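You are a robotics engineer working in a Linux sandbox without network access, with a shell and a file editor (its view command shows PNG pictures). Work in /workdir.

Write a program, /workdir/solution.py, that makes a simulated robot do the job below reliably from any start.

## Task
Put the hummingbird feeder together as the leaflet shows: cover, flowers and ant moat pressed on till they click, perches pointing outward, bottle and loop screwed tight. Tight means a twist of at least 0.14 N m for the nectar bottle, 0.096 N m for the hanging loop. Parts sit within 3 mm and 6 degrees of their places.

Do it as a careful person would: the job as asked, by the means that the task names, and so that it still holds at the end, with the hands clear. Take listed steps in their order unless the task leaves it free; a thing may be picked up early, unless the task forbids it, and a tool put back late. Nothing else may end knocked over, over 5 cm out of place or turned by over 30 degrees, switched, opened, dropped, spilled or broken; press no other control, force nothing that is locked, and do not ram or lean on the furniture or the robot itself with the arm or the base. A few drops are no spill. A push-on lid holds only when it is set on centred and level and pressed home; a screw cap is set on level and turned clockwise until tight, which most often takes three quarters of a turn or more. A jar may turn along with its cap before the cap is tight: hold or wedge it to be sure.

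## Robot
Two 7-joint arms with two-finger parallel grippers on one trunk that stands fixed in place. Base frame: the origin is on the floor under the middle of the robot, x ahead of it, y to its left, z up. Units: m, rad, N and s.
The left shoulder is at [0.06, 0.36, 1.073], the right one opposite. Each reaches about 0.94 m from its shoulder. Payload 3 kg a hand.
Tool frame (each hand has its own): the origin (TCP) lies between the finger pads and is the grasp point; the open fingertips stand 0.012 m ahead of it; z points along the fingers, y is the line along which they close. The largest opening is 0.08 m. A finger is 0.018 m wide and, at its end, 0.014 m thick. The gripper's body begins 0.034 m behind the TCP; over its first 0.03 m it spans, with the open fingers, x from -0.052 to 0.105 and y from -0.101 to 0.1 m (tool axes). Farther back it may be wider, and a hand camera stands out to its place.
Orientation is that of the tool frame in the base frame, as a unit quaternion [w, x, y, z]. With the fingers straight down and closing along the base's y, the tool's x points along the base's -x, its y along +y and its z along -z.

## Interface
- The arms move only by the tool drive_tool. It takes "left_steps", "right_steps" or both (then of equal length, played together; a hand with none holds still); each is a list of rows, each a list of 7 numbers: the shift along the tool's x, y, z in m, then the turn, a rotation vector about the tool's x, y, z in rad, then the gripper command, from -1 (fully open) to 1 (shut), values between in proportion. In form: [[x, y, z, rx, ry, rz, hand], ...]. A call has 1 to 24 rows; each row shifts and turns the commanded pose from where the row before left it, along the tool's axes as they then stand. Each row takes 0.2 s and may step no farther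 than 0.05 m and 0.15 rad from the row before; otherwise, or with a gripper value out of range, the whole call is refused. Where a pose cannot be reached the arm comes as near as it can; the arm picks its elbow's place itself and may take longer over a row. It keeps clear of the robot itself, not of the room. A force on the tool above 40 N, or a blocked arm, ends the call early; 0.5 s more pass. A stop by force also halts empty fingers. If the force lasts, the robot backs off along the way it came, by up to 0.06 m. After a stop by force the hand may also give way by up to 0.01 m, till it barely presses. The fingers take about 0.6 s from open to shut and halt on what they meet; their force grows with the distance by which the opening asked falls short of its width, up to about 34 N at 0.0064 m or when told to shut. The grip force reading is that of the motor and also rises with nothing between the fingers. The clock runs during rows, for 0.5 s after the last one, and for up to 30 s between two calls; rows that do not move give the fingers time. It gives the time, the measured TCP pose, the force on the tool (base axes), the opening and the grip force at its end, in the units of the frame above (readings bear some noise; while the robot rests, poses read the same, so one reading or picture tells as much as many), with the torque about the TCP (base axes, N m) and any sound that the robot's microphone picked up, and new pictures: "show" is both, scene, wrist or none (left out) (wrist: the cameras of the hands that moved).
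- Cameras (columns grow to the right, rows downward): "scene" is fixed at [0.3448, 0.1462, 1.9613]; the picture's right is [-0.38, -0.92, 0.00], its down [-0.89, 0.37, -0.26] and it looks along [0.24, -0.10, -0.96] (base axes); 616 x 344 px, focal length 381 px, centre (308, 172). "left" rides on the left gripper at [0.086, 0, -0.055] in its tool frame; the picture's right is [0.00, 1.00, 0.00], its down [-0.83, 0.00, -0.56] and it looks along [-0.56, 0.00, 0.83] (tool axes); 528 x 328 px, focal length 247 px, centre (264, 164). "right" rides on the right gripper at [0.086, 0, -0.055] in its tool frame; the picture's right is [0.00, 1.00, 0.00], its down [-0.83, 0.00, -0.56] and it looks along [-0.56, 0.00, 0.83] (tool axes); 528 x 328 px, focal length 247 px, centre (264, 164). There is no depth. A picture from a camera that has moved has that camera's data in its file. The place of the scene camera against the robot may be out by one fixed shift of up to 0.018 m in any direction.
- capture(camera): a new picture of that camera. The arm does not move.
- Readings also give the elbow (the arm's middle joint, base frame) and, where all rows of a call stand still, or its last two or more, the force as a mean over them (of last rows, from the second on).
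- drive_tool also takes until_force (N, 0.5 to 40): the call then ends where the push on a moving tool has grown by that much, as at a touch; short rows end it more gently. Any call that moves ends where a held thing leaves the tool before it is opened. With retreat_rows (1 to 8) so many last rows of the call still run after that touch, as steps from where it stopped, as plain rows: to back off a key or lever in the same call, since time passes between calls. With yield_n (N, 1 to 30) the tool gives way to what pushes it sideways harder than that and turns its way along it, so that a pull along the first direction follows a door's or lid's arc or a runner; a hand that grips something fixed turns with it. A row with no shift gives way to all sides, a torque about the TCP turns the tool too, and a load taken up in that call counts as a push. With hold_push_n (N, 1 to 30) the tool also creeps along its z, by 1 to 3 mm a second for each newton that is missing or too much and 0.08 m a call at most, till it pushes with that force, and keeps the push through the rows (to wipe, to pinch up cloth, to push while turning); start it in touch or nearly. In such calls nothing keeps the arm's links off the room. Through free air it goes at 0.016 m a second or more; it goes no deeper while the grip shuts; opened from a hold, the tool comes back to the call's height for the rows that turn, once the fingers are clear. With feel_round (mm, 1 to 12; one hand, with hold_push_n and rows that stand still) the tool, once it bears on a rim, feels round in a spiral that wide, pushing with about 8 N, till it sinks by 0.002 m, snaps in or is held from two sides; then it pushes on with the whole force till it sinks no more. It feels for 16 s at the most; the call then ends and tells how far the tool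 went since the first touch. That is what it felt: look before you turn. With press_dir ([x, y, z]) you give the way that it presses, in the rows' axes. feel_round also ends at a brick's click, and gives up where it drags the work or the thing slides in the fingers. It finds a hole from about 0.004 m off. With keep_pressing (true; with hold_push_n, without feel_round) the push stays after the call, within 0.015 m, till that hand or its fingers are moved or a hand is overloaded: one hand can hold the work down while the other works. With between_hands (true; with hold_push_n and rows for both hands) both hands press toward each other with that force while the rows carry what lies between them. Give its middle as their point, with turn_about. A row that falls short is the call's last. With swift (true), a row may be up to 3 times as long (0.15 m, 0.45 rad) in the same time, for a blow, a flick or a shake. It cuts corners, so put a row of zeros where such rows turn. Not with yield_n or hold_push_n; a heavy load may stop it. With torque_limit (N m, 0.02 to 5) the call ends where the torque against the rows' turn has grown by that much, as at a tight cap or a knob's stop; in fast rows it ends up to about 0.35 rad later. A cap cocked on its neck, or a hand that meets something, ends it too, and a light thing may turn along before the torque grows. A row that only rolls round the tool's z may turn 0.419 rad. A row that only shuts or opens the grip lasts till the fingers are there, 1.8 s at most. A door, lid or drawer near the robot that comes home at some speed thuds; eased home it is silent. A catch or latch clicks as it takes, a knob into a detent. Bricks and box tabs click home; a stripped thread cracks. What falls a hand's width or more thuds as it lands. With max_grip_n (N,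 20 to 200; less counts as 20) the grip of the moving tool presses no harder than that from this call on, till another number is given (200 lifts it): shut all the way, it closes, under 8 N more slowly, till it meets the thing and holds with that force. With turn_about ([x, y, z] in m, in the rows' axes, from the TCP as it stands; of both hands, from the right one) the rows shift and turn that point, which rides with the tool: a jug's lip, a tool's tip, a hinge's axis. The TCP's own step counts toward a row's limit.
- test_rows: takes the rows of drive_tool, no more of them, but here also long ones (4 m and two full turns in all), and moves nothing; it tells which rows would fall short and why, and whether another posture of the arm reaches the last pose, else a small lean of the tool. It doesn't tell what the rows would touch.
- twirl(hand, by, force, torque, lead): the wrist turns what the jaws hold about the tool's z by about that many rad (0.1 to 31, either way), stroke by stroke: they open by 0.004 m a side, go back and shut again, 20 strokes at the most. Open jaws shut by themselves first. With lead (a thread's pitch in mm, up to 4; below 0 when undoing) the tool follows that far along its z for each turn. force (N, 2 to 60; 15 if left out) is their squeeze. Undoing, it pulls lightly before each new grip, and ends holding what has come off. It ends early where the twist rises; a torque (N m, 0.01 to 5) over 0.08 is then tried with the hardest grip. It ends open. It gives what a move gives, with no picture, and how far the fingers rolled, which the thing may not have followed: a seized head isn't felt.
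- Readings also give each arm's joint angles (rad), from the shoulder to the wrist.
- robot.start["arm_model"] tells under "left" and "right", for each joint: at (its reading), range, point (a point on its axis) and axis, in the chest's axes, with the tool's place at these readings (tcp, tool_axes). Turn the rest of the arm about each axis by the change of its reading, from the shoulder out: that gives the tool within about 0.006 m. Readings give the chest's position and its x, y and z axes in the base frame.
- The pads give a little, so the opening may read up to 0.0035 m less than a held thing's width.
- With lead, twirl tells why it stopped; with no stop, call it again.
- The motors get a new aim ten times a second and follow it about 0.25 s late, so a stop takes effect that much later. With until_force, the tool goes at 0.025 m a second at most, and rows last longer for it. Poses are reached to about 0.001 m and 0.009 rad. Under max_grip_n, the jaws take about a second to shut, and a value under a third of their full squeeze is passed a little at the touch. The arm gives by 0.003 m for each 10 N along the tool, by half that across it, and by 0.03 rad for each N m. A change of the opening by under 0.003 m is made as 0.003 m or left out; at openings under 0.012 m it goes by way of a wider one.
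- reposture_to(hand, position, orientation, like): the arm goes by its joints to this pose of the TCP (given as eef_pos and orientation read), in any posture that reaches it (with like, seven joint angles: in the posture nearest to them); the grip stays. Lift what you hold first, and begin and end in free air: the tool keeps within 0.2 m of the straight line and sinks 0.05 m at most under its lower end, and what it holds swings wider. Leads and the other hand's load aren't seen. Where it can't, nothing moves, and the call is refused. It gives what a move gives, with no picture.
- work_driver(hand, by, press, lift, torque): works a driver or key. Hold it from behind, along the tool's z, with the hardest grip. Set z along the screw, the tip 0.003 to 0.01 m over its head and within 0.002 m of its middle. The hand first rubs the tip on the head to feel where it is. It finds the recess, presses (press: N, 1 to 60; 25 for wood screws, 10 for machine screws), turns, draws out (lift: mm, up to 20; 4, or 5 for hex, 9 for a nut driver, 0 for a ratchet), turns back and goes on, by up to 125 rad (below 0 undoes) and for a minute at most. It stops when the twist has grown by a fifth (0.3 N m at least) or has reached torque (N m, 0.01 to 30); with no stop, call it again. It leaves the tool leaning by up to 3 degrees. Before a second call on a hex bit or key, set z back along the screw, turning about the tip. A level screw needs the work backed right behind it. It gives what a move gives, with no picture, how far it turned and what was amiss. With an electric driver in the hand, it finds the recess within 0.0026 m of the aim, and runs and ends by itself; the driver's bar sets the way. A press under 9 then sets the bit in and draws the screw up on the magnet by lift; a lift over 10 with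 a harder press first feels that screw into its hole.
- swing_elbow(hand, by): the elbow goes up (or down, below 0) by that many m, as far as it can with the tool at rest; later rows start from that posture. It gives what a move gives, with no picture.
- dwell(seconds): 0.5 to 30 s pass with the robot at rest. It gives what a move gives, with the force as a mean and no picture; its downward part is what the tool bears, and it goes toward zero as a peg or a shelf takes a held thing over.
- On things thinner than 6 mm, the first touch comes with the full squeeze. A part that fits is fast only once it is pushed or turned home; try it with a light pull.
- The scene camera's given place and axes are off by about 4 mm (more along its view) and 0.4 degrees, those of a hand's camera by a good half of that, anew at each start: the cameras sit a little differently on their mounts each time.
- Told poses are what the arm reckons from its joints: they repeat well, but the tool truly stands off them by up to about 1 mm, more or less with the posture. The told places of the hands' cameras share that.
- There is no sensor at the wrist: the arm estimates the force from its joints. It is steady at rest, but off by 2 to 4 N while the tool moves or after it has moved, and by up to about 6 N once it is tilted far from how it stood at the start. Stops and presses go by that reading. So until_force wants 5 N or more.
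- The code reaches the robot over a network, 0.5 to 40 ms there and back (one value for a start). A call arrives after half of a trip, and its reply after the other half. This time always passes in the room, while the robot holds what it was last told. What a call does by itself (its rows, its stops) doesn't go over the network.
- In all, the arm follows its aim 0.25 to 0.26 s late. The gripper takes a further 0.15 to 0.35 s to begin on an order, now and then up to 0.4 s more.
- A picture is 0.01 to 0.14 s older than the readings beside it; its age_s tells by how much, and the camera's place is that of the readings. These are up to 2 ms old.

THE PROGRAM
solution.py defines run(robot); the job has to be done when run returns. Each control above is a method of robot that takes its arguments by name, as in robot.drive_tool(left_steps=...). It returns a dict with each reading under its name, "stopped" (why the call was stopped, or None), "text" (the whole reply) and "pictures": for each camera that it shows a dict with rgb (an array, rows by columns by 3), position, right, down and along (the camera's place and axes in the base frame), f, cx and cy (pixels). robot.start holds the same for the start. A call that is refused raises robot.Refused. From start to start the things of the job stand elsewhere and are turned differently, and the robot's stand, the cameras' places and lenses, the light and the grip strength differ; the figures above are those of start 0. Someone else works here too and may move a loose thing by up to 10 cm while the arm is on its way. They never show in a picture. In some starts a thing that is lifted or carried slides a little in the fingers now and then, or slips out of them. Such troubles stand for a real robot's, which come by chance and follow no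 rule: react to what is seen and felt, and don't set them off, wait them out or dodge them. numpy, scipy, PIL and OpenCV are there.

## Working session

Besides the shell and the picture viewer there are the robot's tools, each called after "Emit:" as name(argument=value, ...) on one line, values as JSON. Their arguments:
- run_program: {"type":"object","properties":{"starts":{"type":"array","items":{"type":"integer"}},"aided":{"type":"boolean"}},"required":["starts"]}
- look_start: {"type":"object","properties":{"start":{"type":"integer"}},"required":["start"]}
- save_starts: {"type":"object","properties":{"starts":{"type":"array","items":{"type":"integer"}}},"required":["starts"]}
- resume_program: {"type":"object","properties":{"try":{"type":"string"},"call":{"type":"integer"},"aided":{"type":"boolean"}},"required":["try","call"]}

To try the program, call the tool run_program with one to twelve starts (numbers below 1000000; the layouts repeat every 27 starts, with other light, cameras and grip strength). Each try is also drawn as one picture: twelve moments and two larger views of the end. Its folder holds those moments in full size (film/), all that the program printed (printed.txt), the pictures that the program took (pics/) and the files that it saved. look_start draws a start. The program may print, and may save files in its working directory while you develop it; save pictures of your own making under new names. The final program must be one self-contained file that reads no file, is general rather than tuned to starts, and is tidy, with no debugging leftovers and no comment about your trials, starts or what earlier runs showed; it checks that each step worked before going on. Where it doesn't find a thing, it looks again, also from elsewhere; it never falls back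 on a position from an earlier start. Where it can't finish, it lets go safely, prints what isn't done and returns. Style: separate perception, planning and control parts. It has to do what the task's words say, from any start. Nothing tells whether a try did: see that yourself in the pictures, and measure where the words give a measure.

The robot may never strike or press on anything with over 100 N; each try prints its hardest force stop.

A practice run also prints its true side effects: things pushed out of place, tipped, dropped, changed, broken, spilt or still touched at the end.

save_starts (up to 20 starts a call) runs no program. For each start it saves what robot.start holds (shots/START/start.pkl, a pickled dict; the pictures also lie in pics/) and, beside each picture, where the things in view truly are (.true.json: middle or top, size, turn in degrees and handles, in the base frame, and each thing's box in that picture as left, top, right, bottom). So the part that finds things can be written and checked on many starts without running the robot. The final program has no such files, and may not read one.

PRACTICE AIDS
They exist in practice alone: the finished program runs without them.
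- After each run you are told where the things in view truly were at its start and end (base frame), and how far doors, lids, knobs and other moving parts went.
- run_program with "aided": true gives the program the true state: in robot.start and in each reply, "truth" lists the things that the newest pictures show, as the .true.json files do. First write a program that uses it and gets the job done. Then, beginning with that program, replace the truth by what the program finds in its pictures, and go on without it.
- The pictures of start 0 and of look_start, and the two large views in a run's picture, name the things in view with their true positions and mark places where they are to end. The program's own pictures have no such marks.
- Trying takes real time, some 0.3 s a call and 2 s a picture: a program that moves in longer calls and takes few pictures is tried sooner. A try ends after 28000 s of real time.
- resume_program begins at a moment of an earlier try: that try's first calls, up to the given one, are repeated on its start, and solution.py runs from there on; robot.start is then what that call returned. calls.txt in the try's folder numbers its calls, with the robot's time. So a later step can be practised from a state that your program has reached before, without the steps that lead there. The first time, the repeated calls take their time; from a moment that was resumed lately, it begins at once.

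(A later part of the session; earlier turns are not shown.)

Emit:
resume_program(try="009_start0", call=82, aided=true)

```text
start 0: the program ran to its end; ended at 206 s after 29 calls; force stops 0; side effects: none; picture: runs/010_start0/film.png
truly, at the start (base frame, m): feeder base middle [0.675, -0.231, 0.898], turned -169.0 degrees; feeder perch middle [0.603, 0.113, 0.893], turned -64.0 degrees; feeder perch middle [0.714, 0.215, 0.893], turned -162.0 degrees; feeder perch middle [0.598, 0.333, 0.893], turned -11.0 degrees; feeder perch middle [0.608, 0.389, 0.893], turned 5.0 degrees; feeder cover middle [0.635, -0.03, 0.898], turned 94.0 degrees; feeder flower middle [0.821, -0.099, 0.892], turned 127.0 degrees; feeder flower middle [0.652, 0.221, 0.892], turned -151.0 degrees; feeder flower middle [0.71, 0.4, 0.892], turned 16.0 degrees; feeder flower middle [0.666, 0.309, 0.892], turned 73.0 degrees; nectar bottle middle [0.894, -0.263, 0.913], turned -78.0 degrees; ant moat middle [0.874, -0.394, 0.902], turned 114.0 degrees; hanging loop middle [0.717, -0.363, 0.893], turned -82.0 degrees; feeder leaflet middle [0.87, 0.21, 1.018], turned -90.0 degrees; gift tag drawer middle [0.708, -0.243, 0.754], slid to 0.0 (shut 0.0, open 0.28)
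truly, at the end (base frame, m): feeder base middle [0.653, -0.021, 0.898], turned 35.0 degrees; feeder perch middle [0.603, 0.113, 0.893], turned -64.0 degrees; feeder perch middle [0.714, 0.215, 0.893], turned -162.0 degrees; feeder perch middle [0.598, 0.333, 0.893], turned -11.0 degrees; feeder perch middle [0.608, 0.389, 0.893], turned 5.0 degrees; feeder cover middle [0.653, -0.021, 0.92], turned -54.0 degrees; feeder flower middle [0.821, -0.099, 0.892], turned 127.0 degrees; feeder flower middle [0.691, 0.007, 0.923], turned 35.0 degrees; feeder flower middle [0.71, 0.4, 0.892], turned 16.0 degrees; feeder flower middle [0.666, 0.309, 0.892], turned 73.0 degrees; nectar bottle middle [0.653, -0.021, 0.979], turned 127.0 degrees; ant moat middle [0.874, -0.394, 0.902], turned 114.0 degrees; hanging loop middle [0.717, -0.363, 0.893], turned -82.0 degrees; feeder leaflet middle [0.87, 0.21, 1.018], turned -90.0 degrees; gift tag drawer middle [0.708, -0.243, 0.754], slid to 0.0 (shut 0.0, open 0.28); ribbon drawer middle [0.708, 0.203, 0.754], slid to 0.0 (shut 0.0, open 0.28)
truly, parts that move: gift tag drawer slides from 0 (shut) to 280 (open) mm: 0 at the start, 0 to 0 on the way, 0 at the end; ribbon drawer slides from 0 (shut) to 280 (open) mm: 0 at the start, 0 to 0 on the way, 0 at the end; balloon drawer slides from 0 (shut) to 280 (open) mm: 0 at the start, 0 to 0 on the way, 0 at the end; streamer drawer slides from 0 (shut) to 280 (open) mm: 0 at the start, 0 to 0 on the way, 0 at the end
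base', [0.654, -0.021, 0.898], 135.0, 0)]
turn t=129.7 p=[0.6546, -0.0198, 1.0124] F=[1.3, -0.8, 4.7] T=[-0.04, 0.31, -0.01] w=0.0543 g=32.7 []
      [('bottle', [0.655, -0.02, 0.983], -106.0, 0), ('base', [0.655, -0.02, 0.898], 134.0, 0)]
turn t=131.1 p=[0.6548, -0.0199, 1.0121] F=[0.2, 0.7, 6.4] T=[0.23, 0.02, 0.06] w=0.0543 g=32.5 []
      [('bottle', [0.655, -0.02, 0.983], -135.0, 0), ('base', [0.655, -0.02, 0.898], 134.0, 0)]
turn t=132.4 p=[0.6549, -0.0199, 1.0121] F=[-0.1, 0.8, 6.1] T=[0.1, 0.04, 0.1] w=0.0543 g=32.6 []
      [('bottle', [0.655, -0.02, 0.983], -163.0, 0), ('base', [0.655, -0.02, 0.898], 134.0, 0)]
turn t=133.8 p=[0.655, -0.02, 1.0118] F=[-1.6, -1.5, 8.8] T=[-0.15, 0.07, 0.06] w=0.0543 g=32.5 []
      [('bottle', [0.655, -0.02, 0.982], 168.0, 0), ('base', [0.655, -0.02, 0.898], 134.0, 0)]
turn t=135.2 p=[0.6549, -0.0201, 1.0113] F=[-1.3, -2.1, 7.7] T=[-0.04, -0.09, 0.13] w=0.0543 g=33.0 []
      [('bottle', [0.655, -0.02, 0.982], 139.0, 0), ('base', [0.655, -0.02, 0.898], 134.0, 0)]
turn t=136.6 p=[0.6548, -0.0202, 1.011] F=[-1.8, -2.1, 5.3] T=[-0.08, -0.04, 0.07] w=0.0543 g=32.4 []
      [('bottle', [0.655, -0.02, 0.982], 111.0, 0), ('base', [0.655, -0.02, 0.898], 134.0, 0)]
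twirl t=156.7 p=[0.654, -0.0197, 1.01] F=[-1.7, 0.0, -1.3] T=[0.05, -0.16, 0.12] w=0.069 g=0.0 ['fingers rolled: 1.501', 'strokes: 2']
: [[1.0, 0.0, 0.0], [0.0, 1.0, 0.0], [0.0, 0.0, 1.0]]
fingers rolled: 1.501
strokes: 2
      [('bottle', [0.654, -0.019, 0.981], 25.0, 0), ('base', [0.654, -0.019, 0.898], 106.0, 0)]
twirl t=170.8 p=[0.6534, -0.0201, 1.0093] F=[-0.5, -1.2, -0.2] T=[0.17, -0.06, 0.07] w=0.0699 g=0.1 ['fingers rolled: 1.501', 'strokes: 2']
: [[1.0, 0.0, 0.0], [0.0, 1.0, 0.0], [0.0, 0.0, 1.0]]
fingers rolled: 1.501
strokes: 2
      [('bottle', [0.653, -0.02, 0.98], -61.0, 0), ('base', [0.653, -0.02, 0.898], 81.0, 0)]
twirl t=192.1 p=[0.6536, -0.0207, 1.0086] F=[-0.3, -0.1, -0.4] T=[0.07, -0.04, -0.01] w=0.0693 g=0.1 ['fingers rolled: 1.501', 'strokes: 2']
: [[1.0, 0.0, 0.0], [0.0, 1.0, 0.0], [0.0, 0.0, 1.0]]
fingers rolled: 1.501
strokes: 2
      [('bottle', [0.653, -0.02, 0.98], -147.0, 0), ('base', [0.653, -0.02, 0.898], 59.0, 0)]
twirl t=206.2 p=[0.6535, -0.0211, 1.0081] F=[-0.8, -1.8, -0.3] T=[0.19, 0.1, -0.05] w=0.0708 g=0.2 ['fingers rolled: 1.501', 'strokes: 2']
: [[1.0, 0.0, 0.0], [0.0, 1.0, 0.0], [0.0, 0.0, 1.0]]
fingers rolled: 1.501
strokes: 2
      [('bottle', [0.653, -0.021, 0.979], 127.0, 0), ('base', [0.653, -0.021, 0.898], 35.0, 0)]
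```

```bash
cd /workdir; cut -c1-420 runs/010_start0/printed.txt | sed 's/the commanded pose now.*//'
```

```text
hand t=117.6 p=[0.66, -0.2182, 0.973] F=[-0.1, -0.7, 1.0] T=[-0.01, -0.02, -0.05] w=0.0546 g=33.9 []
      [('bottle', [0.659, -0.218, 1.009], -77.0, 0)]
  go err [ 1.6 -0.5 -1.3] [-0.1 -0.2  0. ] [0.307, 0.468, 0.26, 1.527, -0.131, 1.164, -0.979]
      [('bottle', [0.654, -0.021, 0.997], -77.0, 1), ('base', [0.655, -0.02, 0.898], 135.0, 0)]
push5 t=126.7 p=[0.6544, -0.0203, 1.0128] F=[0.4, 0.8, 0.9] T=[-0.01, 0.08, 0.07] w=0.0543 g=32.6 ["stopped in row 12 (right hand): the force on the tool changed by as much as was asked; 
depth 9.200000000000097
      [('bottle', [0.654, -0.021, 0.984], -78.0, 0), ('base', [0.654, -0.021, 0.898], 135.0, 0)]
push10 t=128.4 p=[0.6544, -0.0204, 1.0128] F=[0.6, 0.7, 0.8] T=[0.0, 0.07, 0.09] w=0.0543 g=32.2 ["stopped in row 6 (right hand): the force on the tool changed by as much as was asked; 
depth 9.200000000000097
      [('bottle', [0.654, -0.021, 0.984], -78.0, 0), ('base', [0.654, -0.021, 0.898], 135.0, 0)]
turn t=129.7 p=[0.6546, -0.0198, 1.0124] F=[1.3, -0.8, 4.7] T=[-0.04, 0.31, -0.01] w=0.0543 g=32.7 []
      [('bottle', [0.655, -0.02, 0.983], -106.0, 0), ('base', [0.655, -0.02, 0.898], 134.0, 0)]
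turn t=131.1 p=[0.6548, -0.0199, 1.0121] F=[0.2, 0.7, 6.4] T=[0.23, 0.02, 0.06] w=0.0543 g=32.5 []
      [('bottle', [0.655, -0.02, 0.983], -135.0, 0), ('base', [0.655, -0.02, 0.898], 134.0, 0)]
turn t=132.4 p=[0.6549, -0.0199, 1.0121] F=[-0.1, 0.8, 6.1] T=[0.1, 0.04, 0.1] w=0.0543 g=32.6 []
      [('bottle', [0.655, -0.02, 0.983], -163.0, 0), ('base', [0.655, -0.02, 0.898], 134.0, 0)]
turn t=133.8 p=[0.655, -0.02, 1.0118] F=[-1.6, -1.5, 8.8] T=[-0.15, 0.07, 0.06] w=0.0543 g=32.5 []
      [('bottle', [0.655, -0.02, 0.982], 168.0, 0), ('base', [0.655, -0.02, 0.898], 134.0, 0)]
turn t=135.2 p=[0.6549, -0.0201, 1.0113] F=[-1.3, -2.1, 7.7] T=[-0.04, -0.09, 0.13] w=0.0543 g=33.0 []
      [('bottle', [0.655, -0.02, 0.982], 139.0, 0), ('base', [0.655, -0.02, 0.898], 134.0, 0)]
turn t=136.6 p=[0.6548, -0.0202, 1.011] F=[-1.8, -2.1, 5.3] T=[-0.08, -0.04, 0.07] w=0.0543 g=32.4 []
      [('bottle', [0.655, -0.02, 0.982], 111.0, 0), ('base', [0.655, -0.02, 0.898], 134.0, 0)]
twirl t=156.7 p=[0.654, -0.0197, 1.01] F=[-1.7, 0.0, -1.3] T=[0.05, -0.16, 0.12] w=0.069 g=0.0 ['fingers rolled: 1.501', 'strokes: 2']
: [[1.0, 0.0, 0.0], [0.0, 1.0, 0.0], [0.0, 0.0, 1.0]]
fingers rolled: 1.501
strokes: 2
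      [('bottle', [0.654, -0.019, 0.981], 25.0, 0), ('base', [0.654, -0.019, 0.898], 106.0, 0)]
twirl t=170.8 p=[0.6534, -0.0201, 1.0093] F=[-0.5, -1.2, -0.2] T=[0.17, -0.06, 0.07] w=0.0699 g=0.1 ['fingers rolled: 1.501', 'strokes: 2']
: [[1.0, 0.0, 0.0], [0.0, 1.0, 0.0], [0.0, 0.0, 1.0]]
fingers rolled: 1.501
strokes: 2
      [('bottle', [0.653, -0.02, 0.98], -61.0, 0), ('base', [0.653, -0.02, 0.898], 81.0, 0)]
twirl t=192.1 p=[0.6536, -0.0207, 1.0086] F=[-0.3, -0.1, -0.4] T=[0.07, -0.04, -0.01] w=0.0693 g=0.1 ['fingers rolled: 1.501', 'strokes: 2']
: [[1.0, 0.0, 0.0], [0.0, 1.0, 0.0], [0.0, 0.0, 1.0]]
fingers rolled: 1.501
strokes: 2
      [('bottle', [0.653, -0.02, 0.98], -147.0, 0), ('base', [0.653, -0.02, 0.898], 59.0, 0)]
twirl t=206.2 p=[0.6535, -0.0211, 1.0081] F=[-0.8, -1.8, -0.3] T=[0.19, 0.1, -0.05] w=0.0708 g=0.2 ['fingers rolled: 1.501', 'strokes: 2']
: [[1.0, 0.0, 0.0], [0.0, 1.0, 0.0], [0.0, 0.0, 1.0]]
fingers rolled: 1.501
strokes: 2
      [('bottle', [0.653, -0.021, 0.979], 127.0, 0), ('base', [0.653, -0.021, 0.898], 35.0, 0)]
```

```bash
cd /workdir; ls; ls dev runs; cat dev/lib1.py; echo ------; sed -n '/^def run/,$p' solution.py | head -80
```

```text
dev
pics
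runs
shots
solution.py
start0
dev:
a.png
b.png
caps.py
fit0.py
lib0.py
lib1.py
m1.py
m2.py
m3.py
m4.py
m5.py
scene0.png
scene1.png
scene2.png
sheet.py
tab.py
x1.pkl
x2.pkl
x3.pkl
x5.pkl

runs:
002_start1
004_start0
005_start0
006_start0
007_start0
008_start0
009_start0
010_start0
import numpy as np, pickle, math
from scipy.spatial.transform import Rotation as Rot
DOWN=np.array([[-1.,0,0],[0,1,0],[0,0,-1]])
def rv(v): return Rot.from_rotvec(v).as_matrix()
def lg(R): return Rot.from_matrix(R).as_rotvec()
def Rz(a): return rv([0,0,np.radians(a)])
def Ry(a): return rv([0,np.radians(a),0])
def Rx(a): return rv([np.radians(a),0,0])
def q2m(q): return Rot.from_quat([q[1],q[2],q[3],q[0]]).as_matrix()
def pol(r,a): return np.array([r*np.cos(np.radians(a)),r*np.sin(np.radians(a)),0])
def yawR(a,tilt=0): return Rz(a+180)@Ry(tilt)@DOWN   # camera side toward azimuth a; tilt>0: camera side up
CAM=np.array([0.086,0,-0.055]); ALONG=np.array([-0.562,0,0.827]); Z=0.885
UP=np.array([0,0,1.])
class Arm:
    n=0
    def __init__(s,robot,h):
        s.r=robot; s.h=h; s.last=robot.start; s.cp,s.cR=s.pose(); w=s.last[h+'_width']
        s.g=1 if s.last[h+'_gripper_force']>10 else max(-1,1-2*w/0.08)
    def pose(s): return np.array(s.last[s.h+'_eef_pos']),q2m(s.last[s.h+'_orientation'])
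    def say(s,tag):
        r=s.last;h=s.h
        extra=[l[:150] for l in r['text'].split('\n') if not l.startswith(('clock','left_','right_','chest','left joints','right joints'))]
        print(f"{tag} t={r['clock']} p={r[h+'_eef_pos']} F={r[h+'_wrist_force']} T={r[h+'_ft_torque']} w={r[h+'_width']} g={r[h+'_gripper_force']} {extra}")
    def truth(s,*names,near=None):
        out=[]
        for name in names:
            T=[t for t in s.last.get('truth',[]) if name in t['name']]
            if near is not None: T=sorted(T,key=lambda t:np.linalg.norm(np.array(t['centre'][:2])-near[:2]))[:1]
            out+=[(name,t['centre'],t['yaw'],t['tilt']) for t in T]
        print('     ',out)
    def drive(s,rows,**k):
        for i in range(0,len(rows),24):
            c=rows[i:i+24]
            s.last=s.r.drive_tool(**{s.h+'_steps':c},**k)
            if s.last['stopped'] or any(a in k for a in('hold_push_n','yield_n','turn_about')):
                s.cp,s.cR=s.pose()
                if s.last['stopped']: return True
            else:
                for r in c: s.cp=s.cp+s.cR@r[:3]; s.cR=s.cR@rv(r[3:6])
        return False
    def line(s,p1,R1,step=0.03,turn=0.14,**k):
        v=lg(s.cR.T@R1); d=p1-s.cp
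        n=max(1,math.ceil(np.linalg.norm(d)/step),math.ceil(np.linalg.norm(v)/turn)); rows=[];R=s.cR
        for i in range(n): rows.append([*map(float,R.T@d/n),*map(float,v/n),float(s.g)]); R=R@rv(v/n)
        return s.drive(rows,**k)
    def go(s,p,R=None,n=0):
        p=np.array(p,float); R=s.cR if R is None else R
        if s.line(p,R): s.say('STOP'); return
        for i in range(n):
            pp,RR=s.pose()
            if np.linalg.norm(pp-p)>0.004 or (np.linalg.norm(pp-p)<0.0003 and np.linalg.norm(lg(RR.T@R))<0.004): break
            s.line(s.cp+p-pp,R@RR.T@s.cR)
        pp,RR=s.pose()
        if np.linalg.norm(pp-p)>0.002 or np.linalg.norm(lg(RR.T@R))>0.02: print('  go err',np.round((pp-p)*1000,1),np.round(np.degrees(lg(RR@R.T)),1),s.last[s.h+'_joint angles'])
    def up(s,d): s.go(s.pose()[0]+[0,0,d])
    def hand(s,w,**k):
        s.g=1-2*w/0.08; s.drive([[0,0,0,0,0,0,s.g]],**k); s.say('hand')
    def push(s,d,F,step=0.0015):
        st=s.line(s.cp-UP*d,s.cR,step,until_force=F); s.say(f'push{F}'); return st
    def snap(s,c=None):
        r=s.r.capture(camera=c or s.h); Arm.n+=1; r['state']={k:v for k,v in s.last.items() if k!='pictures'}
        pickle.dump(r,open(f'cap{Arm.n:03d}.pkl','wb'))
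    def look(s,t,R,d): s.go(np.array(t)-R@(CAM+ALONG*d),R); s.snap()
------
def run(robot):
    r=Arm(robot,'right'); l=Arm(robot,'left'); r.g=-1
    O=np.array([0.660,-0.218,Z]); R=yawR(270); g=O+UP*0.088
    r.go(g+UP*0.07,R); r.go(g+UP*0.02,R); r.go(g,R,3); r.hand(0); r.up(0.065); r.snap(); r.truth('bottle')
    B=np.array([0.6548,-0.0203,Z]); t=B+UP*(0.049+0.088)
    r.go(t+UP*0.015,R); r.go(t+UP*0.004,R,3); r.snap(); r.truth('bottle','base')
    r.push(0.025,5); print('depth',(t[2]-r.pose()[0][2])*1000); r.truth('bottle','base'); r.snap()
    r.push(0.025,10); print('depth',(t[2]-r.pose()[0][2])*1000); r.truth('bottle','base')
    for i in range(6):
        r.drive([[0,0,0,0,0,0.125,1]]*4,hold_push_n=8,torque_limit=0.3); r.say('turn'); r.truth('bottle','base')
    for i in range(4):
        r.last=robot.twirl(hand='right',by=1.5,force=20,torque=0.2,lead=3); r.say('twirl'); print(r.last['text'].split('chest axes')[1]);r.truth('bottle','base')
    r.snap()
```

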